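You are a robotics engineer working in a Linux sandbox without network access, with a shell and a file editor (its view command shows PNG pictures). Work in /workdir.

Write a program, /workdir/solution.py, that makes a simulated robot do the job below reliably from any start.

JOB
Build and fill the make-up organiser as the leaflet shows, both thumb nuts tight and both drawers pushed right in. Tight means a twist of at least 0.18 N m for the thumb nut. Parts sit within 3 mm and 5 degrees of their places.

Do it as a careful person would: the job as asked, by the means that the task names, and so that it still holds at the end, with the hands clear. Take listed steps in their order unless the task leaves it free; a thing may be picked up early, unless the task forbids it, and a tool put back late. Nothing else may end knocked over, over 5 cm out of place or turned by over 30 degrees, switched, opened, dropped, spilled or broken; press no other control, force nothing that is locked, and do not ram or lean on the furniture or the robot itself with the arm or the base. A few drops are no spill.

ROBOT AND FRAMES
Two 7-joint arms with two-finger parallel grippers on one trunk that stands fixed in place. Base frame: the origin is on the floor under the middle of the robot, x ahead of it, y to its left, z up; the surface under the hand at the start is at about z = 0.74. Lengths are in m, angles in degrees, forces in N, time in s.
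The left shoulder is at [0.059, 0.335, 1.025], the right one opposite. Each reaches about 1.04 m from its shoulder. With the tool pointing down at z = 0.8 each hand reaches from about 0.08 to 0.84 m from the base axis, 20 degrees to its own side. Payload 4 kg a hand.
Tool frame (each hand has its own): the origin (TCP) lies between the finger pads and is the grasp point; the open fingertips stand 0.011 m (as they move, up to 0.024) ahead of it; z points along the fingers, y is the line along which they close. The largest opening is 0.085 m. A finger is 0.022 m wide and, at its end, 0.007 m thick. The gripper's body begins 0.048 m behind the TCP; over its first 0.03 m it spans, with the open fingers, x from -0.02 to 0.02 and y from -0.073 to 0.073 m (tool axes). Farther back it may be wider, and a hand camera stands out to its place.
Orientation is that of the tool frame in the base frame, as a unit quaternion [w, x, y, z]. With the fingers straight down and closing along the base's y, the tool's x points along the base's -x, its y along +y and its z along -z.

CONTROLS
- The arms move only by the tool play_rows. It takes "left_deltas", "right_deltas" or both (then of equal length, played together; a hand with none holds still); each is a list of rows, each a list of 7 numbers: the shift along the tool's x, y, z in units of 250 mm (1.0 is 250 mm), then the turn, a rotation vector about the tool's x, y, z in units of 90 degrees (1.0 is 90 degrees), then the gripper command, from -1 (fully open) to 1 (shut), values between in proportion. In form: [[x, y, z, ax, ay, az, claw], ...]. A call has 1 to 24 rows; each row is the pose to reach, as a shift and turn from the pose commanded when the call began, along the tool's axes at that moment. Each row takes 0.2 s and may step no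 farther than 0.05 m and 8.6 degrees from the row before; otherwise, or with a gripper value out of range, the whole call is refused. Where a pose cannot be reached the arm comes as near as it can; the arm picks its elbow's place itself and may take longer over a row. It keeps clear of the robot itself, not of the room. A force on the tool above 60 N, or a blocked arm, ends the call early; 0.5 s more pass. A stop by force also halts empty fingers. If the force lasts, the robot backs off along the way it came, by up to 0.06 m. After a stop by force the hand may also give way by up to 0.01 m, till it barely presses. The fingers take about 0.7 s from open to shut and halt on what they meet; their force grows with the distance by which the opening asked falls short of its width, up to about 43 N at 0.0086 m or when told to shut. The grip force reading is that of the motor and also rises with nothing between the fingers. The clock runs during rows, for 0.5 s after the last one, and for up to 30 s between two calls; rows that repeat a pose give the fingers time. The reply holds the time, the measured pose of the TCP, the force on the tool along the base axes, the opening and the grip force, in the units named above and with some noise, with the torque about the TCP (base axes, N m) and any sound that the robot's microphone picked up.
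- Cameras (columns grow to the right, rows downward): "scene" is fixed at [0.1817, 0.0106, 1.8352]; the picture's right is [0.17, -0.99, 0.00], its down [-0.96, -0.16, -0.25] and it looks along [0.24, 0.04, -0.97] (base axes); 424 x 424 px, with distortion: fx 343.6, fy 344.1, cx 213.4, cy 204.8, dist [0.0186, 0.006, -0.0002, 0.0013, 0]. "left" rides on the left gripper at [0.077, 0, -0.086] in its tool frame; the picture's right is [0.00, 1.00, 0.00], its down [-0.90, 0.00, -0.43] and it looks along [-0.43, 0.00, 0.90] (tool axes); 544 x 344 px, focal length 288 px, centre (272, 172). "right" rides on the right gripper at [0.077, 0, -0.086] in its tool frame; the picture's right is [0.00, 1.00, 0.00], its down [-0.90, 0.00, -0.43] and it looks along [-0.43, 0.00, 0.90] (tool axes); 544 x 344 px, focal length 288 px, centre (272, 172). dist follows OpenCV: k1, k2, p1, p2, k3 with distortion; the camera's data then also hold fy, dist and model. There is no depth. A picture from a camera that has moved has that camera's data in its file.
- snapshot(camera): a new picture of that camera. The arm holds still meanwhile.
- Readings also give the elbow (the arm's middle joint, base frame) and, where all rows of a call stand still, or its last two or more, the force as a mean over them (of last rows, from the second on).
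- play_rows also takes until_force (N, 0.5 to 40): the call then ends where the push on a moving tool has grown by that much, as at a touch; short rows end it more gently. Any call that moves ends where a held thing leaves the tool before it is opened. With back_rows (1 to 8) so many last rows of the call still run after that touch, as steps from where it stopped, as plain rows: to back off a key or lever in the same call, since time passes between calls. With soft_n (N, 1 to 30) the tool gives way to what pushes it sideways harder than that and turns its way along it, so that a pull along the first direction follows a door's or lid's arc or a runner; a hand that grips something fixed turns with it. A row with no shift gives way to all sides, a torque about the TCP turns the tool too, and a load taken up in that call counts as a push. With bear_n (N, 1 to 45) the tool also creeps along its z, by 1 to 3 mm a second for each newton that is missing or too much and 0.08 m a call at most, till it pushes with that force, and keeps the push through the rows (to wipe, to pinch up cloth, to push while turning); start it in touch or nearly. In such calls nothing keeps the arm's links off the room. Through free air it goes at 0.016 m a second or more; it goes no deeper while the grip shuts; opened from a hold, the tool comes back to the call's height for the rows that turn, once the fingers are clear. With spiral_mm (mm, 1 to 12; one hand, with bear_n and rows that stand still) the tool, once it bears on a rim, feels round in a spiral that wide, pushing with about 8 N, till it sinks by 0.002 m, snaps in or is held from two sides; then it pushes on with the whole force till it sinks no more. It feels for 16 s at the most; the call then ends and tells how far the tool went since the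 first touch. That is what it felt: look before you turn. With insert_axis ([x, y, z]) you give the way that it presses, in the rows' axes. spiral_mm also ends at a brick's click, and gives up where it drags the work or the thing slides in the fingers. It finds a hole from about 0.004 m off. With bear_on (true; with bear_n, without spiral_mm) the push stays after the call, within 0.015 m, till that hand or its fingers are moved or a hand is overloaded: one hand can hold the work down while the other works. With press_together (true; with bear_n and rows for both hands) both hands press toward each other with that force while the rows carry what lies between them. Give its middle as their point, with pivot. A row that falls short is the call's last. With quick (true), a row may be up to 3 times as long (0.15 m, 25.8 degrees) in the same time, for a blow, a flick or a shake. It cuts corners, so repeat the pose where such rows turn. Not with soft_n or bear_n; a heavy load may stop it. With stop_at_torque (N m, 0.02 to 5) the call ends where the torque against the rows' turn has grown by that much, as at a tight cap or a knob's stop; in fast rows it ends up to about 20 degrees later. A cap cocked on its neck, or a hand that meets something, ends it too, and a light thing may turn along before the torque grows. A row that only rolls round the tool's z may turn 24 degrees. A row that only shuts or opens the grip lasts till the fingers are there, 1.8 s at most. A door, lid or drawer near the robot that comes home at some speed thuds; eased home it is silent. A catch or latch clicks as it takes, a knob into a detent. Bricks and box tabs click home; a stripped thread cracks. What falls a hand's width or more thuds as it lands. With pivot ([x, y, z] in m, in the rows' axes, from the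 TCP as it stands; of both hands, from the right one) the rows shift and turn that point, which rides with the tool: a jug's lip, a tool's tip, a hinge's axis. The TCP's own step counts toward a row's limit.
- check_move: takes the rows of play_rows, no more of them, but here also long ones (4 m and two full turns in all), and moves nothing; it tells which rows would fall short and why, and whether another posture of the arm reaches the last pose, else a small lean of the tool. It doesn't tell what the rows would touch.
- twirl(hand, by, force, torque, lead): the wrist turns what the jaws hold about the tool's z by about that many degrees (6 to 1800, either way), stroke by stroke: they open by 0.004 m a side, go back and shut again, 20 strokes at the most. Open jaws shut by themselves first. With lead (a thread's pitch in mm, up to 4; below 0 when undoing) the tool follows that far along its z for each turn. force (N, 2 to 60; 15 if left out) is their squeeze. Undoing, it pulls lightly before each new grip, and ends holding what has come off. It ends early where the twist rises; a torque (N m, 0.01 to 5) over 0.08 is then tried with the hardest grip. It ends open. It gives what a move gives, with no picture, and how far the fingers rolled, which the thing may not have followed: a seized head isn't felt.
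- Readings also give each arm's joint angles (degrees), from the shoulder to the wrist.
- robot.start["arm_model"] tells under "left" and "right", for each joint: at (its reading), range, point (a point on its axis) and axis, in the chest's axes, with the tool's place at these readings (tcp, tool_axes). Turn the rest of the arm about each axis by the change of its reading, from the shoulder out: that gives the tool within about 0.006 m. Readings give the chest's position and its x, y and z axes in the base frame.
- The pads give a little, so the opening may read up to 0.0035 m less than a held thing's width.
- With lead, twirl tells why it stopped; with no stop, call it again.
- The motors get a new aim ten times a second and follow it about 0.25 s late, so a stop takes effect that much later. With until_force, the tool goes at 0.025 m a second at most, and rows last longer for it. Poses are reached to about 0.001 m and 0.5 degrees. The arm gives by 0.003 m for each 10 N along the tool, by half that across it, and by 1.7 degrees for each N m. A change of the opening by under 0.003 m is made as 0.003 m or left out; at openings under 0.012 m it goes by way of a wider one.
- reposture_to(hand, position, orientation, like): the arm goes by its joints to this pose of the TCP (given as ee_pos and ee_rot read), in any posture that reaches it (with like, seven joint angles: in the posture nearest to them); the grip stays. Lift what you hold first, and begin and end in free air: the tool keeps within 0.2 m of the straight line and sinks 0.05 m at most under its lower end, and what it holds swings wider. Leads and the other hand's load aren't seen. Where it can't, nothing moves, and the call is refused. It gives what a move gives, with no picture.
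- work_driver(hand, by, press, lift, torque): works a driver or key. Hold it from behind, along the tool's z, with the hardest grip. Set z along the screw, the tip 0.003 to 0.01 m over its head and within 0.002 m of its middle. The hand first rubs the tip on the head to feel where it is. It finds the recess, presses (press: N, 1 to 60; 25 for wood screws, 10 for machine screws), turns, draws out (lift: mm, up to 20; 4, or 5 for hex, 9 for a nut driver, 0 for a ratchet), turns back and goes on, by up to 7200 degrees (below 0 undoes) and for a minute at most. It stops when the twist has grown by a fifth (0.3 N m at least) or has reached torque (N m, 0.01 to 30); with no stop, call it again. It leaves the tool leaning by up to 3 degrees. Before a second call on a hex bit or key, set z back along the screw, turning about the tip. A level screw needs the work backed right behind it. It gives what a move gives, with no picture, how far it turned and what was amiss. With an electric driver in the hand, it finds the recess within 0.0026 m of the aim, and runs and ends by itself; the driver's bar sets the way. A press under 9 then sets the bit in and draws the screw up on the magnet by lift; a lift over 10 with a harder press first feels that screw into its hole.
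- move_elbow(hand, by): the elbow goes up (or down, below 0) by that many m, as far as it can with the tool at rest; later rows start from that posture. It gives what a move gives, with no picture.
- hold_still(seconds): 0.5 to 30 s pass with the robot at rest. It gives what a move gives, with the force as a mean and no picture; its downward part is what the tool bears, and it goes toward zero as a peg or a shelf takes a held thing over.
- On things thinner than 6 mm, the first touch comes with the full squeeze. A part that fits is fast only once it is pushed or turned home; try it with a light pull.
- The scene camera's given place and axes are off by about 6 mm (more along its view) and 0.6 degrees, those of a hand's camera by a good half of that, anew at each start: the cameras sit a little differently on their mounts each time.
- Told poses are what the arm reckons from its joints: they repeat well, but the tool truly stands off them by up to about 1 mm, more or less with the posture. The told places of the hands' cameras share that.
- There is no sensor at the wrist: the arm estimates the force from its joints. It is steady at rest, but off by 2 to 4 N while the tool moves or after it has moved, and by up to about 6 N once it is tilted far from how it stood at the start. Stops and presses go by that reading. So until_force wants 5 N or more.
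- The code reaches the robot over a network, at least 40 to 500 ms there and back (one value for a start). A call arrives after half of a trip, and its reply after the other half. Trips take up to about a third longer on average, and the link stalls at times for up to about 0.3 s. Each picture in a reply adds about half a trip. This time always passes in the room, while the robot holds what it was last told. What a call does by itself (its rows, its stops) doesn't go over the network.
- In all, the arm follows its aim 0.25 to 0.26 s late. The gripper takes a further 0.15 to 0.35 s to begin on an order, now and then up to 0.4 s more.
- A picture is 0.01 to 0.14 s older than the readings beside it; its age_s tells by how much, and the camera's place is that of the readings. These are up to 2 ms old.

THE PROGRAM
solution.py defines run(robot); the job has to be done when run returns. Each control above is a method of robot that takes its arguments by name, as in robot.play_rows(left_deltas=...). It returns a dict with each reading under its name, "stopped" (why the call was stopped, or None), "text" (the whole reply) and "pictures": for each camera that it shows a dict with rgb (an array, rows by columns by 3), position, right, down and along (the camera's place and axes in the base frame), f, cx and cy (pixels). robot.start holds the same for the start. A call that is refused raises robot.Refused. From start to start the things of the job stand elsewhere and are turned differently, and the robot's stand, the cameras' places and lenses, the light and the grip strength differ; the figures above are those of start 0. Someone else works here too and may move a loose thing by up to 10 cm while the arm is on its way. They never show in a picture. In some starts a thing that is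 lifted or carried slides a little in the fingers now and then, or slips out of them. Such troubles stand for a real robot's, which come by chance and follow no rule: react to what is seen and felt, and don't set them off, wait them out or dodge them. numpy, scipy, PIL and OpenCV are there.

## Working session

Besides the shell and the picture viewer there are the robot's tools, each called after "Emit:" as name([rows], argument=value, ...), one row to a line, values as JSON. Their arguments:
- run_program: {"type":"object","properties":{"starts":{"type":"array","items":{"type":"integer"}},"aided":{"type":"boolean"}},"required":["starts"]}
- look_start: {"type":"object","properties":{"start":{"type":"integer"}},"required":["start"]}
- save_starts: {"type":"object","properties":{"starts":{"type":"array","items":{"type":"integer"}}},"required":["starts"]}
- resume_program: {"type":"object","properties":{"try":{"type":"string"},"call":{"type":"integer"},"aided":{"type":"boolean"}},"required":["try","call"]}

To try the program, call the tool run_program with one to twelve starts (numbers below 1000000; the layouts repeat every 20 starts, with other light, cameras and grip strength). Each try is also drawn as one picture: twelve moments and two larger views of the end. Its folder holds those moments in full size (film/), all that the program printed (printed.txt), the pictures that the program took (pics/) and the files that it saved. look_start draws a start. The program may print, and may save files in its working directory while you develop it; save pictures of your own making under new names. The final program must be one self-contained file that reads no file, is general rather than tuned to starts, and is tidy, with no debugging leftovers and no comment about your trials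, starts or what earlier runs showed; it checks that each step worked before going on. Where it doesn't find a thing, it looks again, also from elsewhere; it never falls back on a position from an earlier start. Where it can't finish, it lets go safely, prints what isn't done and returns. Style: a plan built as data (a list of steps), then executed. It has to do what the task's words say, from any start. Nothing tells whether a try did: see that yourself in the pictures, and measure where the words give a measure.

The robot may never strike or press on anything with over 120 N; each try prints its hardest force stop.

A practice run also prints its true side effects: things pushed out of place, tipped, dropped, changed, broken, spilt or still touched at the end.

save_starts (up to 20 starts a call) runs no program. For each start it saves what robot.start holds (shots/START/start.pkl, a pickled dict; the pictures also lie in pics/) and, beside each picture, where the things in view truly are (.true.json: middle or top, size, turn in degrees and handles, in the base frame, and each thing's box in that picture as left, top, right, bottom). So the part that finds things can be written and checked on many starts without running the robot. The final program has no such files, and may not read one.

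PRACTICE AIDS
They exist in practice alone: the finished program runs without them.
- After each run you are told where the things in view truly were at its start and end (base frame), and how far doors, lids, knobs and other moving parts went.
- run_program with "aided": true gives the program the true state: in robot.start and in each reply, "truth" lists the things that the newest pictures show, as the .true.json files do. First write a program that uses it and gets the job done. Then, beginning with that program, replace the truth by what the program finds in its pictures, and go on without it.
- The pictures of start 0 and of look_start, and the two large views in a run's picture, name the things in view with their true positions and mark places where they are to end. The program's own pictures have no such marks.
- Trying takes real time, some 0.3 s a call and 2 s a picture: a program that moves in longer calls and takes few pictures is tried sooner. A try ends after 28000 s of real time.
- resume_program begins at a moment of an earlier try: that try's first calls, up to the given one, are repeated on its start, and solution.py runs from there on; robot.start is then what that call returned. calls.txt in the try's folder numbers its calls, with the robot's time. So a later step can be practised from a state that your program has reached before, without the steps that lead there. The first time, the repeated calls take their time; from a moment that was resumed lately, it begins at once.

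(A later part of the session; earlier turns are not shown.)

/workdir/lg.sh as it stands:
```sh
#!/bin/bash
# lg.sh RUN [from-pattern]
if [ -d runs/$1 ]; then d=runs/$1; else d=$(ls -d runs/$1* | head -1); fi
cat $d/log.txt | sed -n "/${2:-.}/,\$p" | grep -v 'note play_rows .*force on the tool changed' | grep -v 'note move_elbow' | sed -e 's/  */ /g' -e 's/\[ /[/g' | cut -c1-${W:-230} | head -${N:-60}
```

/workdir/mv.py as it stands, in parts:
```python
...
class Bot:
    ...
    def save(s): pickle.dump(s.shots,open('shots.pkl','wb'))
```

Emit:
run_program(starts=[0,1,3,4,5,7,9,11,13,16,18,19], aided=true)

```text
start 0: the program ran to its end; ended at 2026 s after 835 calls; force stops 0; side effects: none; picture: runs/030_start0/film.png
truly, at the start (base frame, m): organiser base middle [0.516, 0.152, 0.777], turned -72.0 degrees; stepped wall panel middle [0.53, 0.519, 0.789], turned -92.0 degrees; stepped wall panel middle [0.528, 0.477, 0.789], turned -92.0 degrees; stepped wall panel middle [0.526, 0.435, 0.789], turned -92.0 degrees; stepped wall panel middle [0.525, 0.393, 0.789], turned -92.0 degrees; slotted divider middle [0.401, -0.083, 0.785], turned 174.0 degrees; mirror panel middle [0.397, -0.127, 0.837], turned 174.0 degrees; deck board middle [0.322, 0.13, 0.753], turned -89.0 degrees; small drawer middle [0.305, 0.366, 0.759], turned -179.0 degrees; brush cup middle [0.581, -0.343, 0.789], turned 154.0 degrees; small drawer middle [0.341, 0.492, 0.759], turned -13.0 degrees; brush cup middle [0.682, -0.169, 0.789], turned 88.0 degrees; lipstick middle [0.442, -0.344, 0.781], turned -57.0 degrees; lipstick middle [0.415, -0.219, 0.781], turned -77.0 degrees; lipstick middle [0.485, -0.287, 0.781], turned -112.0 degrees; thumb nut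 middle [0.292, -0.223, 0.746], turned -7.0 degrees
truly, at the end (base frame, m): organiser base middle [0.516, 0.152, 0.777], turned -72.0 degrees; stepped wall panel middle [0.478, 0.275, 0.79], turned -73.0 degrees; stepped wall panel middle [0.504, 0.193, 0.79], turned -72.0 degrees; stepped wall panel middle [0.53, 0.112, 0.79], turned -72.0 degrees; stepped wall panel middle [0.556, 0.029, 0.79], turned -72.0 degrees; slotted divider middle [0.524, 0.154, 0.794], turned -72.0 degrees; mirror panel middle [0.565, 0.168, 0.845], turned -73.0 degrees; deck board middle [0.486, 0.142, 0.799], turned -72.0 degrees; small drawer middle [0.512, 0.061, 0.775], turned -72.0 degrees; brush cup middle [0.571, 0.08, 0.805], turned 108.0 degrees; small drawer middle [0.46, 0.224, 0.775], turned -72.0 degrees; brush cup middle [0.519, 0.244, 0.805], turned 107.0 degrees; lipstick middle [0.477, 0.168, 0.789], turned -73.0 degrees; lipstick middle [0.486, 0.143, 0.789], turned -73.0 degrees; lipstick middle [0.494, 0.117, 0.789], turned -73.0 degrees; thumb nut middle [0.44, 0.288, 0.808], turned 24.0 degrees

start 1: the program ran to its end; ended at 2323 s after 1144 calls; force stops 0; side effects: none; picture: runs/030_start1/film.png
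truly, at the start (base frame, m): organiser base middle [0.599, 0.084, 0.777], turned 105.0 degrees; stepped wall panel middle [0.648, 0.439, 0.789], turned -118.0 degrees; stepped wall panel middle [0.628, 0.402, 0.789], turned -118.0 degrees; stepped wall panel middle [0.608, 0.365, 0.789], turned -118.0 degrees; stepped wall panel middle [0.588, 0.328, 0.789], turned -118.0 degrees; slotted divider middle [0.516, -0.144, 0.785], turned 176.0 degrees; mirror panel middle [0.513, -0.188, 0.837], turned 176.0 degrees; deck board middle [0.395, 0.11, 0.753], turned -85.0 degrees; small drawer middle [0.453, 0.369, 0.759], turned -154.0 degrees; brush cup middle [0.437, -0.275, 0.789], turned -94.0 degrees; small drawer middle [0.412, 0.506, 0.759], turned -35.0 degrees; brush cup middle [0.639, -0.262, 0.789], turned -158.0 degrees; lipstick middle [0.582, -0.354, 0.781], turned -108.0 degrees; lipstick middle [0.549, -0.286, 0.781], turned -87.0 degrees; lipstick middle [0.448, -0.342, 0.781], turned -86.0 degrees; thumb nut middle [0.378, -0.237, 0.746], turned 46.0 degrees
truly, at the end (base frame, m): organiser base middle [0.599, 0.084, 0.777], turned 105.0 degrees; stepped wall panel middle [0.632, -0.041, 0.79], turned 106.0 degrees; stepped wall panel middle [0.609, 0.042, 0.79], turned 106.0 degrees; stepped wall panel middle [0.586, 0.125, 0.79], turned 106.0 degrees; stepped wall panel middle [0.564, 0.208, 0.79], turned 106.0 degrees; slotted divider middle [0.591, 0.082, 0.793], turned 105.0 degrees; mirror panel middle [0.549, 0.07, 0.845], turned 105.0 degrees; deck board middle [0.629, 0.092, 0.799], turned -75.0 degrees; small drawer middle [0.606, 0.176, 0.775], turned 105.0 degrees; brush cup middle [0.593, -0.007, 0.805], turned -74.0 degrees;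 small drawer middle [0.651, 0.01, 0.775], turned 105.0 degrees; brush cup middle [0.548, 0.158, 0.805], turned -75.0 degrees; lipstick middle [0.636, 0.067, 0.789], turned -75.0 degrees; lipstick middle [0.629, 0.092, 0.789], turned 106.0 degrees; lipstick middle [0.621, 0.119, 0.789], turned 105.0 degrees; thumb nut middle [0.669, -0.054, 0.808], turned 43.0 degrees

start 3: the program ran to its end; ended at 1867 s after 917 calls; force stops 0; side effects: none; picture: runs/030_start3/film.png
truly, at the start (base frame, m): organiser base middle [0.594, -0.019, 0.777], turned -104.0 degrees; stepped wall panel middle [0.591, 0.342, 0.789], turned -72.0 degrees; stepped wall panel middle [0.604, 0.302, 0.789], turned -72.0 degrees; stepped wall panel middle [0.617, 0.262, 0.789], turned -72.0 degrees; stepped wall panel middle [0.63, 0.222, 0.789], turned -72.0 degrees; slotted divider middle [0.57, -0.255, 0.785], turned -180.0 degrees; mirror panel middle [0.57, -0.299, 0.837], turned -180.0 degrees; deck board middle [0.381, -0.064, 0.753], turned -92.0 degrees; small drawer middle [0.462, 0.319, 0.759], turned -110.0 degrees; brush cup middle [0.402, -0.458, 0.789], turned -68.0 degrees; small drawer middle [0.574, 0.494, 0.759], turned -147.0 degrees; brush cup middle [0.616, -0.385, 0.789], turned -137.0 degrees; lipstick middle [0.422, -0.362, 0.781], turned -58.0 degrees; lipstick middle [0.538, -0.394, 0.781], turned -70.0 degrees; lipstick middle [0.489, -0.362, 0.781], turned -96.0 degrees; thumb nut middle [0.367, -0.324, 0.746], turned -106.0 degrees
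truly, at the end (base frame, m): organiser base middle [0.594, -0.019, 0.777], turned -104.0 degrees; stepped wall panel middle [0.627, 0.106, 0.79], turned -104.0 degrees; stepped wall panel middle [0.606, 0.022, 0.79], turned -104.0 degrees; stepped wall panel middle [0.585, -0.061, 0.79], turned -104.0 degrees; stepped wall panel middle [0.564, -0.144, 0.79], turned -104.0 degrees; slotted divider middle [0.603, -0.021, 0.794], turned 76.0 degrees; mirror panel middle [0.645, -0.032, 0.845], turned -104.0 degrees; deck board middle [0.564, -0.012, 0.799], turned -104.0 degrees; brush cup middle [0.602, -0.109, 0.805], turned -105.0 degrees; brush cup middle [0.646, 0.056, 0.805], turned -104.0 degrees; lipstick middle [0.571, 0.014, 0.789], turned -14.0 degrees; lipstick middle [0.565, -0.011, 0.789], turned 76.0 degrees; lipstick middle [0.558, -0.037, 0.789], turned -104.0 degrees; thumb nut middle [0.527, -0.159, 0.808], turned -118.0 degrees; thumb nut middle [0.601, 0.136, 0.808], turned -32.0 degrees

start 4: the program ran to its end; ended at 1910 s after 820 calls; force stops 0; side effects: none; picture: runs/030_start4/film.png
truly, at the start (base frame, m): organiser base middle [0.469, 0.204, 0.777], turned -83.0 degrees; stepped wall panel middle [0.562, 0.555, 0.789], turned -77.0 degrees; stepped wall panel middle [0.571, 0.514, 0.789], turned -77.0 degrees; stepped wall panel middle [0.58, 0.473, 0.789], turned -77.0 degrees; stepped wall panel middle [0.59, 0.432, 0.789], turned -77.0 degrees; slotted divider middle [0.436, -0.046, 0.785], turned -175.0 degrees; mirror panel middle [0.439, -0.09, 0.837], turned -175.0 degrees; deck board middle [0.298, 0.187, 0.753], turned -88.0 degrees; small drawer middle [0.319, 0.444, 0.759], turned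 -85.0 degrees; brush cup middle [0.454, -0.241, 0.789], turned -32.0 degrees; small drawer middle [0.337, 0.66, 0.759], turned 44.0 degrees; brush cup middle [0.576, -0.219, 0.789], turned -165.0 degrees; lipstick middle [0.231, -0.169, 0.781], turned -114.0 degrees; lipstick middle [0.376, -0.182, 0.781], turned -93.0 degrees; lipstick middle [0.329, -0.233, 0.781], turned -52.0 degrees; thumb nut middle [0.429, -0.149, 0.746], turned 4.0 degrees
truly, at the end (base frame, m): organiser base middle [0.469, 0.204, 0.777], turned -83.0 degrees; stepped wall panel middle [0.455, 0.332, 0.79], turned -83.0 degrees; stepped wall panel middle [0.465, 0.247, 0.79], turned -83.0 degrees; stepped wall panel middle [0.475, 0.161, 0.79], turned -83.0 degrees; stepped wall panel middle [0.485, 0.076, 0.79], turned -83.0 degrees; slotted divider middle [0.477, 0.205, 0.794], turned -83.0 degrees; mirror panel middle [0.52, 0.21, 0.845], turned -83.0 degrees; deck board middle [0.438, 0.201, 0.799], turned -83.0 degrees; small drawer middle [0.449, 0.115, 0.775], turned -83.0 degrees; brush cup middle [0.49, 0.293, 0.805], turned 97.0 degrees; small drawer middle [0.428, 0.286, 0.775], turned -83.0 degrees; brush cup middle [0.509, 0.122, 0.805], turned -83.0 degrees; lipstick middle [0.435, 0.227, 0.789], turned -83.0 degrees; lipstick middle [0.438, 0.2, 0.789], turned -83.0 degrees; lipstick middle [0.441, 0.173, 0.789], turned 7.0 degrees; thumb nut middle [0.42, 0.351, 0.808], turned 40.0 degrees

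start 5: the program ran to its end; ended at 3973 s after 1863 calls; force stops 0; side effects: none; picture: runs/030_start5/film.png
truly, at the start (base frame, m): organiser base middle [0.649, 0.168, 0.777], turned -68.0 degrees; stepped wall panel middle [0.622, 0.585, 0.789], turned -87.0 degrees; stepped wall panel middle [0.624, 0.543, 0.789], turned -87.0 degrees; stepped wall panel middle [0.626, 0.501, 0.789], turned -87.0 degrees; stepped wall panel middle [0.629, 0.459, 0.789], turned -87.0 degrees; slotted divider middle [0.659, -0.059, 0.785], turned 176.0 degrees; mirror panel middle [0.656, -0.103, 0.837], turned 176.0 degrees; deck board middle [0.45, 0.185, 0.753], turned -95.0 degrees; small drawer middle [0.504, 0.459, 0.759], turned -87.0 degrees; brush cup middle [0.721, -0.321, 0.789], turned 37.0 degrees; small drawer middle [0.473, 0.571, 0.759], turned -92.0 degrees; brush cup middle [0.817, -0.223, 0.789], turned 118.0 degrees; lipstick middle [0.428, -0.182, 0.781], turned -90.0 degrees; lipstick middle [0.669, -0.187, 0.781], turned -104.0 degrees; lipstick middle [0.521, -0.201, 0.781], turned -64.0 degrees; thumb nut middle [0.587, -0.193, 0.746], turned 49.0 degrees
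truly, at the end (base frame, m): organiser base middle [0.649, 0.168, 0.777], turned -68.0 degrees; stepped wall panel middle [0.602, 0.288, 0.79], turned -68.0 degrees; stepped wall panel middle [0.634, 0.209, 0.79], turned -68.0 degrees; stepped wall panel middle [0.666, 0.129, 0.79], turned -68.0 degrees; stepped wall panel middle [0.698, 0.049, 0.79], turned -68.0 degrees; slotted divider middle [0.657, 0.171, 0.794], turned 112.0 degrees; mirror panel middle [0.424, -0.203, 0.761], turned -39.0 degrees; deck board middle [0.621, 0.157, 0.799], turned -68.0 degrees; small drawer middle [0.652, 0.077, 0.775], turned -68.0 degrees; brush cup middle [0.71, 0.099, 0.805], turned 112.0 degrees; small drawer middle [0.589, 0.236, 0.775], turned -68.0 degrees; brush cup middle [0.645, 0.259, 0.805], turned 111.0 degrees; lipstick middle [0.407, -0.238, 0.749], turned 180.0 degrees; lipstick middle [0.648, -0.294, 0.749], turned -19.0 degrees; lipstick middle [0.503, -0.29, 0.749], turned -76.0 degrees; thumb nut middle [0.589, -0.184, 0.746], turned 52.0 degrees
mirror panel Trouble("the mirror panel doesn't get to its place")
thumb nut 1 Trouble('the fingers met something on their way to the nut')
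thumb nut 2 Trouble('the fingers met something on their way to the nut')
red lipstick Trouble('the lipstick is nowhere to be seen')

start 7: the program ran to its end; ended at 1870 s after 916 calls; force stops 0; side effects: none; picture: runs/030_start7/film.png
truly, at the start (base frame, m): organiser base middle [0.488, 0.0, 0.777], turned 93.0 degrees; stepped wall panel middle [0.525, 0.392, 0.789], turned -110.0 degrees; stepped wall panel middle [0.511, 0.353, 0.789], turned -110.0 degrees; stepped wall panel middle [0.497, 0.313, 0.789], turned -110.0 degrees; stepped wall panel middle [0.483, 0.274, 0.789], turned -110.0 degrees; slotted divider middle [0.415, -0.249, 0.785], turned 177.0 degrees; mirror panel middle [0.413, -0.293, 0.837], turned 177.0 degrees; deck board middle [0.32, -0.02, 0.753], turned -78.0 degrees; small drawer middle [0.343, 0.228, 0.759], turned 85.0 degrees; brush cup middle [0.382, -0.548, 0.789], turned 81.0 degrees; small drawer middle [0.321, 0.382, 0.759], turned 147.0 degrees; brush cup middle [0.495, -0.506, 0.789], turned 29.0 degrees; lipstick middle [0.271, -0.409, 0.781], turned -52.0 degrees; lipstick middle [0.477, -0.411, 0.781], turned -108.0 degrees; lipstick middle [0.404, -0.399, 0.781], turned -99.0 degrees; thumb nut middle [0.616, -0.334, 0.746], turned 163.0 degrees
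truly, at the end (base frame, m): organiser base middle [0.488, 0.0, 0.777], turned 92.0 degrees; stepped wall panel middle [0.492, -0.128, 0.79], turned 92.0 degrees; stepped wall panel middle [0.488, -0.043, 0.79], turned 92.0 degrees; stepped wall panel middle [0.484, 0.043, 0.79], turned 92.0 degrees; stepped wall panel middle [0.481, 0.129, 0.79], turned 92.0 degrees; slotted divider middle [0.479, 0.0, 0.793], turned 92.0 degrees; mirror panel middle [0.435, -0.001, 0.845], turned 92.0 degrees; deck board middle [0.518, 0.002, 0.799], turned -88.0 degrees; small drawer middle [0.514, 0.087, 0.775], turned 92.0 degrees; brush cup middle [0.454, 0.085, 0.805], turned 93.0 degrees; small drawer middle [0.522, -0.084, 0.775], turned 92.0 degrees; brush cup middle [0.461, -0.087, 0.805], turned -87.0 degrees; lipstick middle [0.519, -0.025, 0.789], turned 3.0 degrees; lipstick middle [0.518, 0.001, 0.789], turned -88.0 degrees; lipstick middle [0.517, 0.029, 0.789], turned -88.0 degrees; thumb nut middle [0.512, 0.154, 0.808], turned -167.0 degrees

start 9: the program ran to its end; ended at 1769 s after 817 calls; force stops 0; side effects: none; picture: runs/030_start9/film.png
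truly, at the start (base frame, m): organiser base middle [0.514, 0.072, 0.777], turned -99.0 degrees; stepped wall panel middle [0.556, 0.425, 0.789], turned -83.0 degrees; stepped wall panel middle [0.562, 0.383, 0.789], turned -83.0 degrees; stepped wall panel middle [0.567, 0.342, 0.789], turned -83.0 degrees; stepped wall panel middle [0.573, 0.3, 0.789], turned -83.0 degrees; slotted divider middle [0.524, -0.152, 0.785], turned -179.0 degrees; mirror panel middle [0.525, -0.196, 0.837], turned -179.0 degrees; deck board middle [0.349, 0.09, 0.753], turned -87.0 degrees; small drawer middle [0.428, 0.401, 0.759], turned 113.0 degrees; brush cup middle [0.456, -0.468, 0.789], turned 26.0 degrees; small drawer middle [0.535, 0.518, 0.759], turned 78.0 degrees; brush cup middle [0.687, -0.276, 0.789], turned -29.0 degrees; lipstick middle [0.536, -0.373, 0.781], turned -95.0 degrees; lipstick middle [0.446, -0.254, 0.781], turned -100.0 degrees; lipstick middle [0.482, -0.31, 0.781], turned -85.0 degrees; thumb nut middle [0.313, -0.18, 0.746], turned 58.0 degrees
truly, at the end (base frame, m): organiser base middle [0.514, 0.072, 0.777], turned -99.0 degrees; stepped wall panel middle [0.535, 0.199, 0.79], turned -99.0 degrees; stepped wall panel middle [0.522, 0.114, 0.79], turned -99.0 degrees; stepped wall panel middle [0.509, 0.029, 0.79], turned -99.0 degrees; stepped wall panel middle [0.496, -0.056, 0.79], turned -99.0 degrees; slotted divider middle [0.523, 0.071, 0.794], turned 81.0 degrees; mirror panel middle [0.566, 0.064, 0.845], turned -99.0 degrees; deck board middle [0.484, 0.076, 0.799], turned -98.0 degrees; small drawer middle [0.472, -0.008, 0.775], turned -99.0 degrees; brush cup middle [0.557, 0.152, 0.805], turned 81.0 degrees; small drawer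 middle [0.497, 0.162, 0.775], turned -99.0 degrees; brush cup middle [0.531, -0.018, 0.805], turned 81.0 degrees; lipstick middle [0.488, 0.103, 0.789], turned -9.0 degrees; lipstick middle [0.484, 0.077, 0.789], turned 81.0 degrees; lipstick middle [0.48, 0.05, 0.789], turned -8.0 degrees; thumb nut middle [0.506, 0.227, 0.808], turned 82.0 degrees

start 11: the program ran to its end; ended at 2718 s after 1238 calls; force stops 0; side effects: none; picture: runs/030_start11/film.png
truly, at the start (base frame, m): organiser base middle [0.474, 0.161, 0.777], turned -95.0 degrees; stepped wall panel middle [0.497, 0.524, 0.789], turned -92.0 degrees; stepped wall panel middle [0.495, 0.482, 0.789], turned -92.0 degrees; stepped wall panel middle [0.494, 0.44, 0.789], turned -92.0 degrees; stepped wall panel middle [0.492, 0.398, 0.789], turned -92.0 degrees; slotted divider middle [0.473, -0.075, 0.785], turned -177.0 degrees; mirror panel middle [0.476, -0.118, 0.837], turned -177.0 degrees; deck board middle [0.297, 0.176, 0.753], turned -89.0 degrees; small drawer middle [0.336, 0.439, 0.759], turned 179.0 degrees; brush cup middle [0.637, -0.299, 0.789], turned 127.0 degrees; small drawer middle [0.515, 0.65, 0.759], turned 158.0 degrees; brush cup middle [0.73, -0.173, 0.789], turned 164.0 degrees; lipstick middle [0.349, -0.268, 0.781], turned -72.0 degrees; lipstick middle [0.377, -0.183, 0.781], turned -85.0 degrees; lipstick middle [0.423, -0.305, 0.781], turned -77.0 degrees; thumb nut middle [0.275, -0.045, 0.746], turned 130.0 degrees
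truly, at the end (base frame, m): organiser base middle [0.474, 0.161, 0.777], turned -95.0 degrees; stepped wall panel middle [0.487, 0.289, 0.79], turned -95.0 degrees; stepped wall panel middle [0.479, 0.203, 0.79], turned -95.0 degrees; stepped wall panel middle [0.471, 0.118, 0.79], turned -95.0 degrees; stepped wall panel middle [0.463, 0.032, 0.79], turned -95.0 degrees; slotted divider middle [0.482, 0.16, 0.793], turned -95.0 degrees; mirror panel middle [0.526, 0.155, 0.845], turned -95.0 degrees; deck board middle [0.443, 0.163, 0.799], turned -95.0 degrees; small drawer middle [0.435, 0.078, 0.775], turned -95.0 degrees; brush cup middle [0.512, 0.244, 0.805], turned -95.0 degrees; small drawer middle [0.451, 0.249, 0.775], turned -95.0 degrees; brush cup middle [0.496, 0.072, 0.805], turned -96.0 degrees; lipstick middle [0.446, 0.19, 0.789], turned -5.0 degrees; lipstick middle [0.443, 0.163, 0.789], turned 85.0 degrees; lipstick middle [0.44, 0.136, 0.789], turned -5.0 degrees; thumb nut middle [0.457, 0.315, 0.808], turned 165.0 degrees

start 13: the program ran to its end; ended at 2371 s after 1038 calls; force stops 0; side effects: none; picture: runs/030_start13/film.png
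truly, at the start (base frame, m): organiser base middle [0.517, 0.116, 0.777], turned -83.0 degrees; stepped wall panel middle [0.57, 0.494, 0.789], turned -58.0 degrees; stepped wall panel middle [0.593, 0.458, 0.789], turned -58.0 degrees; stepped wall panel middle [0.615, 0.423, 0.789], turned -58.0 degrees; stepped wall panel middle [0.638, 0.387, 0.789], turned -58.0 degrees; slotted divider middle [0.5, -0.103, 0.785], turned -180.0 degrees; mirror panel middle [0.5, -0.147, 0.837], turned -180.0 degrees; deck board middle [0.345, 0.131, 0.753], turned -93.0 degrees; small drawer middle [0.35, 0.422, 0.759], turned -9.0 degrees; brush cup middle [0.544, -0.263, 0.789], turned 126.0 degrees; small drawer middle [0.433, 0.615, 0.759], turned -120.0 degrees; brush cup middle [0.54, -0.394, 0.789], turned -93.0 degrees; lipstick middle [0.408, -0.338, 0.781], turned -73.0 degrees; lipstick middle [0.439, -0.212, 0.781], turned -101.0 degrees; lipstick middle [0.442, -0.297, 0.781], turned -62.0 degrees; thumb nut middle [0.321, -0.155, 0.746], turned 128.0 degrees
truly, at the end (base frame, m): organiser base middle [0.517, 0.116, 0.777], turned -83.0 degrees; stepped wall panel middle [0.502, 0.245, 0.79], turned -83.0 degrees; stepped wall panel middle [0.513, 0.159, 0.79], turned -83.0 degrees; stepped wall panel middle [0.523, 0.074, 0.79], turned -83.0 degrees; stepped wall panel middle [0.533, -0.011, 0.79], turned -83.0 degrees; slotted divider middle [0.525, 0.118, 0.793], turned 97.0 degrees; mirror panel middle [0.568, 0.123, 0.845], turned -83.0 degrees; deck board middle [0.486, 0.113, 0.799], turned -83.0 degrees; small drawer middle [0.497, 0.027, 0.775], turned -83.0 degrees; brush cup middle [0.558, 0.035, 0.805], turned 97.0 degrees; small drawer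 middle [0.476, 0.199, 0.775], turned -83.0 degrees; brush cup middle [0.536, 0.206, 0.805], turned -83.0 degrees; lipstick middle [0.483, 0.139, 0.789], turned 7.0 degrees; lipstick middle [0.486, 0.113, 0.789], turned -83.0 degrees; lipstick middle [0.489, 0.086, 0.789], turned 7.0 degrees; thumb nut middle [0.468, 0.264, 0.808], turned 152.0 degrees

start 16: the program ran to its end; ended at 2808 s after 1217 calls; force stops 0; side effects: none; picture: runs/030_start16/film.png
truly, at the start (base frame, m): organiser base middle [0.559, 0.081, 0.777], turned -95.0 degrees; stepped wall panel middle [0.658, 0.426, 0.789], turned -93.0 degrees; stepped wall panel middle [0.656, 0.384, 0.789], turned -93.0 degrees; stepped wall panel middle [0.654, 0.342, 0.789], turned -93.0 degrees; stepped wall panel middle [0.652, 0.3, 0.789], turned -93.0 degrees; slotted divider middle [0.504, -0.168, 0.785], turned -180.0 degrees; mirror panel middle [0.504, -0.212, 0.837], turned -180.0 degrees; deck board middle [0.413, 0.067, 0.753], turned -92.0 degrees; small drawer middle [0.391, 0.362, 0.759], turned 161.0 degrees; brush cup middle [0.71, -0.303, 0.789], turned 99.0 degrees; small drawer middle [0.457, 0.477, 0.759], turned -56.0 degrees; brush cup middle [0.391, -0.476, 0.789], turned 94.0 degrees; lipstick middle [0.542, -0.384, 0.781], turned -82.0 degrees; lipstick middle [0.51, -0.283, 0.781], turned -67.0 degrees; lipstick middle [0.559, -0.318, 0.781], turned -73.0 degrees; thumb nut middle [0.327, -0.215, 0.746], turned 175.0 degrees
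truly, at the end (base frame, m): organiser base middle [0.559, 0.081, 0.777], turned -95.0 degrees; stepped wall panel middle [0.571, 0.21, 0.79], turned -95.0 degrees; stepped wall panel middle [0.563, 0.124, 0.79], turned -95.0 degrees; stepped wall panel middle [0.556, 0.039, 0.79], turned -95.0 degrees; stepped wall panel middle [0.548, -0.047, 0.79], turned -95.0 degrees; slotted divider middle [0.566, 0.081, 0.794], turned 85.0 degrees; mirror panel middle [0.61, 0.077, 0.845], turned -95.0 degrees; deck board middle [0.527, 0.085, 0.799], turned -95.0 degrees; small drawer middle [0.519, -0.001, 0.775], turned -95.0 degrees; brush cup middle [0.595, 0.165, 0.805], turned 85.0 degrees; small drawer middle [0.534, 0.17, 0.775], turned -95.0 degrees; lipstick middle [0.53, 0.111, 0.789], turned -5.0 degrees; lipstick middle [0.527, 0.084, 0.789], turned -5.0 degrees; lipstick middle [0.525, 0.058, 0.789], turned 175.0 degrees; thumb nut middle [0.542, 0.236, 0.808], turned -153.0 degrees; thumb nut middle [0.514, -0.067, 0.808], turned 73.0 degrees
cup 2 Trouble('the cup is nowhere to be seen')

start 18: the program ran to its end; ended at 2087 s after 817 calls; force stops 0; side effects: none; picture: runs/030_start18/film.png
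truly, at the start (base frame, m): organiser base middle [0.568, 0.033, 0.777], turned -93.0 degrees; stepped wall panel middle [0.666, 0.434, 0.789], turned -89.0 degrees; stepped wall panel middle [0.667, 0.392, 0.789], turned -89.0 degrees; stepped wall panel middle [0.668, 0.35, 0.789], turned -89.0 degrees; stepped wall panel middle [0.669, 0.308, 0.789], turned -89.0 degrees; slotted divider middle [0.513, -0.197, 0.785], turned 173.0 degrees; mirror panel middle [0.508, -0.24, 0.837], turned 173.0 degrees; deck board middle [0.442, 0.038, 0.753], turned -90.0 degrees; small drawer middle [0.504, 0.314, 0.759], turned -85.0 degrees; brush cup middle [0.601, -0.327, 0.789], turned -78.0 degrees; small drawer middle [0.432, 0.462, 0.759], turned 18.0 degrees; brush cup middle [0.691, 0.051, 0.789], turned 81.0 degrees; lipstick middle [0.381, -0.304, 0.781], turned -76.0 degrees; lipstick middle [0.545, -0.362, 0.781], turned -120.0 degrees; lipstick middle [0.555, -0.403, 0.781], turned -75.0 degrees; thumb nut middle [0.441, -0.317, 0.746], turned 70.0 degrees
truly, at the end (base frame, m): organiser base middle [0.568, 0.033, 0.777], turned -93.0 degrees; stepped wall panel middle [0.575, 0.162, 0.79], turned -93.0 degrees; stepped wall panel middle [0.571, 0.076, 0.79], turned -93.0 degrees; stepped wall panel middle [0.567, -0.009, 0.79], turned -93.0 degrees; stepped wall panel middle [0.563, -0.096, 0.79], turned -93.0 degrees; slotted divider middle [0.576, 0.033, 0.794], turned 87.0 degrees; mirror panel middle [0.62, 0.031, 0.845], turned -93.0 degrees; deck board middle [0.537, 0.035, 0.799], turned -93.0 degrees; small drawer middle [0.541, 0.12, 0.775], turned -93.0 degrees; brush cup middle [0.602, 0.118, 0.805], turned -93.0 degrees; small drawer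 middle [0.533, -0.051, 0.775], turned -93.0 degrees; brush cup middle [0.593, -0.054, 0.805], turned 87.0 degrees; lipstick middle [0.538, 0.062, 0.789], turned -3.0 degrees; lipstick middle [0.537, 0.035, 0.789], turned -93.0 degrees; lipstick middle [0.536, 0.008, 0.789], turned -3.0 degrees; thumb nut middle [0.544, 0.187, 0.808], turned 109.0 degrees

start 19: the program ran to its end; ended at 1485 s after 699 calls; force stops 0; side effects: none; picture: runs/030_start19/film.png
truly, at the start (base frame, m): organiser base middle [0.614, 0.147, 0.777], turned -102.0 degrees; stepped wall panel middle [0.616, 0.503, 0.789], turned -69.0 degrees; stepped wall panel middle [0.631, 0.464, 0.789], turned -69.0 degrees; stepped wall panel middle [0.646, 0.425, 0.789], turned -69.0 degrees; stepped wall panel middle [0.661, 0.386, 0.789], turned -69.0 degrees; slotted divider middle [0.539, -0.109, 0.785], turned 177.0 degrees; mirror panel middle [0.537, -0.153, 0.837], turned 177.0 degrees; deck board middle [0.417, 0.101, 0.753], turned -94.0 degrees; small drawer middle [0.415, 0.358, 0.759], turned -9.0 degrees; brush cup middle [0.688, -0.263, 0.789], turned -118.0 degrees; small drawer middle [0.504, 0.503, 0.759], turned -88.0 degrees; brush cup middle [0.654, -0.361, 0.789], turned -139.0 degrees; lipstick middle [0.56, -0.274, 0.781], turned -66.0 degrees; lipstick middle [0.435, -0.218, 0.781], turned -61.0 degrees; lipstick middle [0.385, -0.215, 0.781], turned -104.0 degrees; thumb nut middle [0.362, -0.157, 0.746], turned 110.0 degrees
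truly, at the end (base frame, m): organiser base middle [0.614, 0.147, 0.777], turned -102.0 degrees; stepped wall panel middle [0.641, 0.273, 0.79], turned -101.0 degrees; stepped wall panel middle [0.624, 0.189, 0.79], turned -101.0 degrees; stepped wall panel middle [0.606, 0.104, 0.79], turned -101.0 degrees; stepped wall panel middle [0.589, 0.02, 0.79], turned -101.0 degrees; slotted divider middle [0.622, 0.145, 0.794], turned -102.0 degrees; mirror panel middle [0.665, 0.136, 0.845], turned -102.0 degrees; deck board middle [0.583, 0.152, 0.799], turned -102.0 degrees; small drawer middle [0.566, 0.069, 0.775], turned -102.0 degrees; small drawer middle [0.601, 0.237, 0.775], turned -102.0 degrees; brush cup middle [0.627, 0.056, 0.805], turned -102.0 degrees; lipstick middle [0.589, 0.179, 0.789], turned -11.0 degrees; lipstick middle [0.583, 0.152, 0.789], turned -12.0 degrees; lipstick middle [0.577, 0.126, 0.789], turned -102.0 degrees; thumb nut middle [0.614, 0.302, 0.808], turned 147.0 degrees; thumb nut middle [0.552, 0.004, 0.808], turned -90.0 degrees
```

```bash
cd /workdir; for d in runs/030_*; do echo "$(basename $d): $(grep -aE '!!' $d/log.txt | sed -e 's/^[0-9]*| //' -e 's/!! //' -e 's/trouble //' -e 's/\[.*//' | grep -v 'on purpose' | cut -c1-50 | uniq -c | sed -e 's/^ *1 //' -e 's/^ *//' | tr '\n' '|' | cut -c1-520)"; done; cat > ends.py <<'EOF'
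"""ends.py RUN: contact sheet of the end views of a run's tries"""
import sys,glob,re
from PIL import Image,ImageDraw
ds=sorted(glob.glob(f'/workdir/runs/{sys.argv[1]}_*'),key=lambda d:int(re.findall(r'\d+',d)[-1]))
print(Image.open(ds[0]+'/film.png').size, sorted(f.split('/')[-1] for f in glob.glob(ds[0]+'/film/*')))
EOF
python ends.py 030
```

```text
030_start0: the nut isn't where it was|DROP cup |DROP lipstick |DRAG lipstick|
030_start1: DROP mirror |DROP divider |the drawer isn't where it was|DROP cup |DRAG cup|DROP cup |DROP lipstick |DRAG lipstick|DROP lipstick |DRAG lipstick|
030_start11: DROP wall |DROP mirror |DRAG mirror|DROP deck |DRAG deck|DROP drawer |DRAG drawer|2 DROP cup |DRAG cup|DROP lipstick |DRAG lipstick|the lipstick can't be brought to its place in this|
030_start13: DROP nut |2 DROP cup |DRAG cup|
030_start16: DROP cup |missing cup|DROP cup |the cup is nowhere to be seen|missing cup|the cup is nowhere to be seen|missing cup|the cup is nowhere to be seen|missing cup|the cup is nowhere to be seen|missing cup|the cup is nowhere to be seen|missing cup|the cup is nowhere to be seen|missing cup|the cup is nowhere to be seen|FAILED cup 2 the cup is nowhere to be seen|missing cup|
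030_start18: DROP wall |DROP drawer |DROP lipstick |
030_start19: 
030_start3: the right arm was stopped: stopped in row 3 (right|DROP nut |DROP cup |DRAG cup|the right arm was stopped: stopped in row 13 (righ|
030_start4: DROP deck |2 DROP cup |
030_start5: DROP mirror |missing mirror|missing nut|the mirror is nowhere to be seen|the mirror is the other way round|the mirror can't be brought to its place in this g|the mirror is the other way round|the mirror can't be brought to its place in this g|FAILED mirror panel the mirror panel doesn't get t|the fingers met something on their way to the nut|missing lipstick|the fingers met something on their way to the nut|the fingers didn't close on the nut|4 the fingers met something on their way to the nut|FAILED thumb nut 1 th
030_start7: DROP mirror |DROP drawer |DRAG drawer|the drawer isn't where it was|DROP cup |the cup is the other way round|
030_start9: DROP mirror |DRAG mirror|DROP lipstick |
(1280, 1000) ['00_0s.png', '01_50s.png', '02_91s.png', '03_187s.png', '04_294s.png', '05_470s.png', '06_648s.png', '07_946s.png', '08_1180s.png', '09_1453s.png', '10_1701s.png', '11_2026s.png']
```

```bash
cd /workdir && cat > ends.py <<'EOF'
"""ends.py RUN: contact sheet of the end views of a run's tries"""
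import sys,glob,re
from PIL import Image,ImageDraw
ds=sorted(glob.glob(f'/workdir/runs/{sys.argv[1]}_*'),key=lambda d:int(re.findall(r'\d+',d)[-1]))
W,H=480,345
S=Image.new('RGB',(W*4,H*((len(ds)+3)//4)))
for i,d in enumerate(ds):
    side=int(sys.argv[2]) if len(sys.argv)>2 else 0
    im=Image.open(d+'/film.png').convert('RGB').crop((640*side,540,640*side+640,1000)).resize((W,H)); ImageDraw.Draw(im).text((4,H-14),d.split('/')[-1],fill='yellow'); S.paste(im,(W*(i%4),H*(i//4)))
S.save('/workdir/tmp/m.png')
EOF
python ends.py 030
```

```text
(no output)
```

View /workdir/runs/030_start5/film.png

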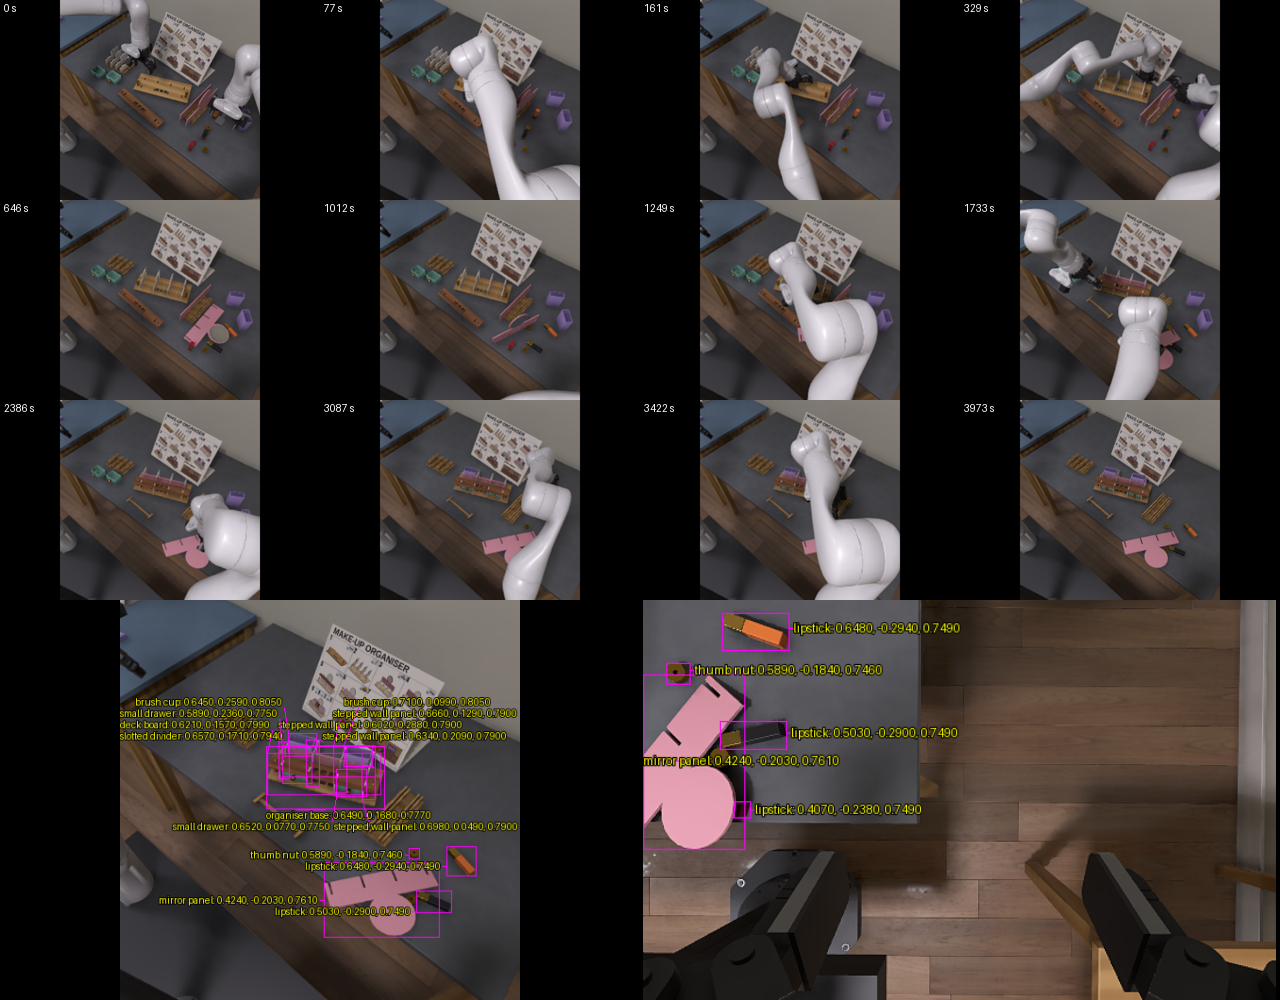

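```bash
cd /workdir && N=90 W=165 ./lg.sh 030_start5 "DROP mirror" | grep -v "checkpoint" | head -84
```

```text
209| !! DROP mirror [530.26 -124.29 881.16 -14.17 12.05 -151.34]
210| !! trouble dropped on purpose
211| doubt mirror pink
224| below 0.26 [-13.81 18.76 -93.32 0.2 -0.7 0.25]
224| located False 0.24 0.3 [650.78 -171.34 742.5 67.71 -71.67 -71.67]
224| located True 0.3 0.24 [594.11 -128.29 752.87 50.4 -2.95 -2.48]
224| located True 0.26 0.37 [589.56 -130.09 754.43 29.36 -4.1 -2.17]
224| located True 0.28 0.25 [558.26 -185.71 940.91 6.72 172.17 -4.05]
224| located True 0.26 0.34 [594.15 -117.08 764.96 10.1 79.48 -152.42]
242| unwind left [-52.6, 9.3, -109.4, 99.9, 28.6, 72.1, 117.6]
270| below 0.22 [-13.04 17.57 -87.64 -0.09 -0.06 -0.1 ]
270| located False 0.3 0.34 [602.71 -206.99 742.51 3.32 125.75 125.75]
270| located True 0.34 0.05 [633.01 -165.69 758.14 76.17 -70.5 -65.74]
270| located True 0.36 0.05 [634.87 -163.22 754.7 71.16 -71.92 -65.86]
270| located True 0.34 0.05 [551.26 -165.62 751.89 73.49 59.5 68.56]
270| located True 0.32 0.14 [593.47 -127.85 748.92 50.3 -4.69 -2.93]
270| !! missing mirror
270| doubt lipstick orange
270| doubt nut gold
270| doubt lipstick black
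280| below 0.13 [2.18 4.16 0.48 -0. -0. 2.98]
280| located False 0.39 0.94 [661.34 -254.08 748.7 89.13 -14.69 -14.69]
287| below 0.95 [0.2 0.22 -0.1 -0.01 -0.17 0.01]
287| examined True [662.12 -254.67 749.88 89.16 -16.03 -14.38]
287| refind lipstick [662.12 -254.67 749.88 89.16 -16.03 -14.38] moved [-11.42 67.45 9.88 5.22 126.13 125.61]
298| below 0.08 [1.2 -2.68 0. 0. -0. 0. ]
298| located False 0.28 0.39 [516.01 -240.81 740. 0. -0. 71.41]
298| located True 0.27 0.57 [522.41 -245.25 755.64 63.51 -72.44 -74.32]
298| located True 0.26 0.44 [509.35 -244.34 753.28 -43.62 56.32 -69.53]
298| located True 0.28 0.52 [506.42 -243.17 757.38 -62.35 92.97 -68.48]
298| located True 0.26 0.46 [508.8 -241.61 750.22 96.11 -7.92 144.35]
341| below 0.1 [-2.07 0.79 0.1 0. 0. -0.01]
341| located False 0.46 0.36 [516.7 -247.24 740. 0. 0. 140.45]
341| located True 0.41 0.56 [523.27 -245.23 757.67 65.34 -88.09 -59.95]
341| located True 0.45 0.64 [522.73 -244.2 757.57 -94.12 -77.69 66.08]
341| located True 0.46 0.64 [522.51 -243.83 757.23 -98.76 -69.64 72.84]
341| located True 0.44 0.52 [511.84 -245.28 751.88 41.05 48.8 89.81]
348| below 0.6 [-0.46 0.67 0.39 0.17 0.83 0.32]
348| located False 0.42 0.47 [524.02 -245.91 752.23 69.64 -68.72 -68.72]
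348| located True 0.41 0.52 [510.85 -245.84 751.74 -50.03 43.62 -74.67]
348| located True 0.42 0.56 [523.46 -244.88 759.9 16.84 -107.42 -14.99]
348| located True 0.44 0.63 [523.69 -244.4 758.08 34.15 -103.2 -23.6 ]
348| located True 0.4 0.49 [512.57 -245.66 749.65 -1.44 49.11 9.69]
348| examined False [523.69 -244.4 758.08 34.15 -103.2 -23.6 ]
348| below 0.11 [-0.07 1.54 -0.02 -0. 0. -0. ]
348| located False 0.19 0.82 [422.42 885.72 752.22 66.74 -73.1 -73.1 ]
357| below 0.39 [2.17 2.42 -1. 0. -1.61 0. ]
357| located False 0.08 0.45 [421.87 892.44 752.22 67.69 -71.71 -71.71]
357| located True 0.0 0.0 [421.87 892.44 752.22 67.69 -71.71 -71.71]
357| located True 0.0 0.0 [421.87 892.44 752.22 67.69 -71.71 -71.71]
357| located True 0.0 0.0 [421.87 892.44 752.22 67.69 -71.71 -71.71]
357| located True 0.0 0.0 [421.87 892.44 752.22 67.69 -71.71 -71.71]
357| examined False [423.22 883.47 754.64 65.92 -74.28 -74.28]
357| below 0.15 [-3.36 2.8 0.03 0. 0. -0. ]
357| located False 0.16 0.81 [315.93 -565.21 752.22 63.31 -77.86 -77.86]
357| located True 0.27 0.38 [565.49 290.15 794.72 53.93 -99.72 -111.14]
357| located True 0.28 0.28 [554.89 300.97 793.42 55.58 81.47 -14.32]
357| located True 0.28 0.42 [566.67 291.35 791.38 76.63 -93.96 -122.15]
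357| located True 0.26 0.29 [567.41 290.57 790.91 15.81 -96.57 -78.85]
357| !! missing nut
369| below 0.18 [-0.17 4.24 0.05 -0. 0. -4.07]
369| located False 0.33 0.93 [515.7 -230.93 748.7 90. -0.18 -0.18]
376| below 0.94 [-0.14 0.21 -0.23 -0.02 0.06 0. ]
376| examined True [515.46 -230.82 748.92 89.76 0.82 -0.82]
376| refind lipstick [515.46 -230.82 748.92 89.76 0.82 -0.82] moved [19.84 24.88 8.94 26.45 111.39 111.34]
376| doubt mirror pink
376| !! trouble the mirror is nowhere to be seen
387| below 0.29 [-16.63 22.33 -109.53 0.28 0.42 0.94]
387| located False 0.21 0.31 [644.95 -165.03 742.51 70.94 -66.63 -66.63]
387| located True 0.3 0.71 [594.58 -128.4 756.07 88.55 -2.22 -2.33]
387| located True 0.28 0.32 [593.09 -130.45 749.04 28.39 -1.52 -2.61]
387| located True 0.29 0.22 [594.7 -128.96 754.48 48.12 -1.37 -2.63]
387| located True 0.27 0.72 [594.55 -128.57 756.68 -3.29 -125.01 126.65]
394| below 0.89 [0.15 1.65 -0.06 -0.01 -0.03 -0.08]
394| way up mirror 2 [46.6 42.4]
394| examined True [594.37 -128.53 755.02 -3.25 -125.35 126.35]
394| refind mirror [594.37 -128.53 755.02 -3.25 -125.35 126.35] moved [-71. 56.46 -108.75 -78.34 31.57 -15.2 ]
398| way up mirror 1 [16.6 14.5]
398| refit mirror 0.82 [0.31 0.22 0.25 -0.05 -0.03 -0.04]
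402| way up mirror 1 [13.8 11.4]
402| refit mirror 0.82 [0.28 0.27 0.03 -0.05 -0. -0.04]
403| grasp right mirror err [-0.11 -0.13 0.19 0.21 -0.13 0.1 ] gap 0.0747 75 [72. -13.64 37.5 0. 127.28 127.28]
407| way up mirror 1 [10.8 8.6]
407| no slide 0.8 0.8 [-0.02 0. 0.03 -0. -0. 0. ]
```

```bash
cd /workdir && N=200 W=150 ./lg.sh 030_start5 "^407" | grep -v "checkpoint\|located\|below" | head -70
```

```text
407| way up mirror 1 [10.8 8.6]
407| no slide 0.8 0.8 [-0.02 0. 0.03 -0. -0. 0. ]
407| measure mirror 1 0.8 held [-0.23 0.05 0.59 -0.13 -0.41 -0.17] 0.0747
411| way up mirror 1 [10.4 8.1]
411| no slide 0.77 0.78 [-0.05 0. 0.07 0. 0.01 -0. ]
411| measure mirror 1 0.77 held [-0.31 -0.08 1.01 -0.32 -0.74 -0.3 ] 0.0747
415| way up mirror 1 [5.1 5.1]
415| refit mirror 0.91 [0.57 -2.53 0.4 -0.69 0.73 0.49]
419| way up mirror 1 [5.2 5.2]
419| refit mirror 1.0 [0.75 -0.19 0.25 -0.1 -0.06 0.07]
420| grasp left mirror err [-0.07 0.3 0.21 -0.11 0.04 -0.17] gap 0.0047 5 [-26.6 0. 161.07 179.32 -0. 15.69]
426| way up mirror 1 [4.9 4.9]
426| measure mirror 1 0.97 held [-0.01 0.17 0.57 -0.03 -0.17 -0.17] 0.0047
432| base 0.94 [-0.4 0.31 0.6 -0.04 0.03 -0.12]
432| inspect wall 1 0.94 0 [-0.16 0.48 -0.08 0.05 0.18 -0.23]
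432| inspect wall 2 0.93 0 [0.02 0.35 -0.08 0.17 -0.03 0.05]
432| inspect wall 3 0.97 0 [0.23 0.13 -0.05 -0.04 -0.16 0.01]
432| inspect wall 4 0.97 0 [0.32 0.1 -0.01 -0.08 -0.06 0.08]
435| base 0.94 [0.05 0.07 0.23 -0.03 0.01 0.01]
435| way up mirror 2 [5.1 28.1]
437| !! trouble the mirror is the other way round
443| way up mirror 1 [5.2 5.2]
443| measure mirror 1 1.0 held [-0.14 0.02 -0.04 -0.03 -0.09 -0.08] 0.0047
447| doubt mirror pink
447| !! trouble the mirror can't be brought to its place in this grip
467| way up mirror 2 [11.5 14.3]
467| examined True [523.21 -147.89 739.75 0.14 -0.08 -23.15]
467| refind mirror [523.21 -147.89 739.75 0.14 -0.08 -23.15] moved [2.3 -0.85 -0.54 -0.25 0.16 -179.94]
473| way up mirror 1 [7.9 7.9]
473| refit mirror 0.88 [-0.01 0.22 0.04 -0.04 0. -0.05]
477| way up mirror 1 [4. 4.]
477| refit mirror 0.97 [3.5 -0.32 -0. -0.04 0. 0.17]
478| grasp left mirror err [3.78 0.03 0.27 0.01 -0.01 -0.11] gap 0.0047 5 [-1.6 0. 169.07 179.32 -0. 15.69]
481| way up mirror 1 [4. 4.]
481| measure mirror 1 0.86 held [3.64 -0.02 0.53 -0.07 0.04 -0.29] 0.0047
487| base 0.94 [-0.01 -0.09 -0.59 -0.04 -0.02 0.21]
487| inspect wall 1 0.95 0 [-0.26 0.97 -0.11 0. 0.23 -0.31]
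487| inspect wall 2 0.94 0 [0.08 0.15 -0.08 0.05 0.09 0.01]
487| inspect wall 3 0.98 0 [-0.63 -0.37 0.02 -0.06 0.36 0.07]
487| inspect wall 4 0.96 0 [0.1 0.1 -0.08 -0.01 -0.13 0.11]
490| base 0.95 [-0.01 0.02 0. -0.04 -0.03 0. ]
490| way up mirror 2 [12.6 23.3]
492| !! trouble the mirror is the other way round
498| way up mirror 1 [4.2 4.2]
498| measure mirror 1 0.92 held [3.54 -0.01 0.31 -0.01 0.13 -0.1 ] 0.0047
502| doubt mirror pink
502| !! trouble the mirror can't be brought to its place in this grip
568| way up mirror 2 [39.9 52.1]
568| examined True [466.66 -126.54 740.75 -45.96 17.36 -38.8 ]
568| refind mirror [466.66 -126.54 740.75 -45.96 17.36 -38.8 ] moved [5.43 6.52 0.5 -1.76 -72.4 161.81]
572| way up mirror 1 [12.9 13.1]
572| refit mirror 0.85 [2.08 -0.54 2.01 -0.07 -0.29 0.26]
576| way up mirror 1 [4.5 4.5]
576| refit mirror 0.97 [-1.31 -0.24 -0.21 -0.06 0.18 -0.16]
577| grasp left mirror err [-1.41 -0.55 -0.08 -0.08 -0.2 -0.05] gap 0.0047 5 [-1.6 0. 169.07 179.32 -0. 15.69]
580| way up mirror 1 [4.4 4.4]
580| measure mirror 1 0.92 held [-1.44 -0.02 -0.1 -0.17 -0.38 -0.17] 0.0047
580| !! FAILED mirror panel the mirror panel doesn't get to its place
586| way up mirror 1 [4.8 4.8]
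586| measure mirror 1 0.98 held [-1.03 -0.12 -0.15 -0.03 0.27 -0.19] 0.0047
591| way up mirror 1 [5.2 5.2]
591| measure mirror 1 1.0 held [-1.03 -0.15 -0.07 -0.01 0.52 -0.1 ] 0.0047
596| way up mirror 1 [4.8 4.8]
596| measure mirror 1 0.93 held [-0.96 -0.16 -0.46 0. 0.51 0.01] 0.0047
607| refit divider 1.0 [0.33 -1.97 -0.01 0.85 0. 0.52]
611| refit divider 1.0 [-0.32 -0.05 0.23 0. 0.01 -0.78]
612| grasp left divider err [0.82 -0.02 -0.69 -0.14 -0.11 0.75] gap 0.0047 5 [1.6 0. 67.07 -0. -170. -0. ]
615| measure divider 1 1.0 held [0.78 -0.08 -0.44 0.01 -0.5 -0.06] 0.0047
621| base 0.97 [-0.08 -0.03 -0.46 0. 0.01 -0.18]
621| inspect wall 1 0.96 0 [-0.05 0.02 -0. -0.04 0.16 -0.1 ]
```

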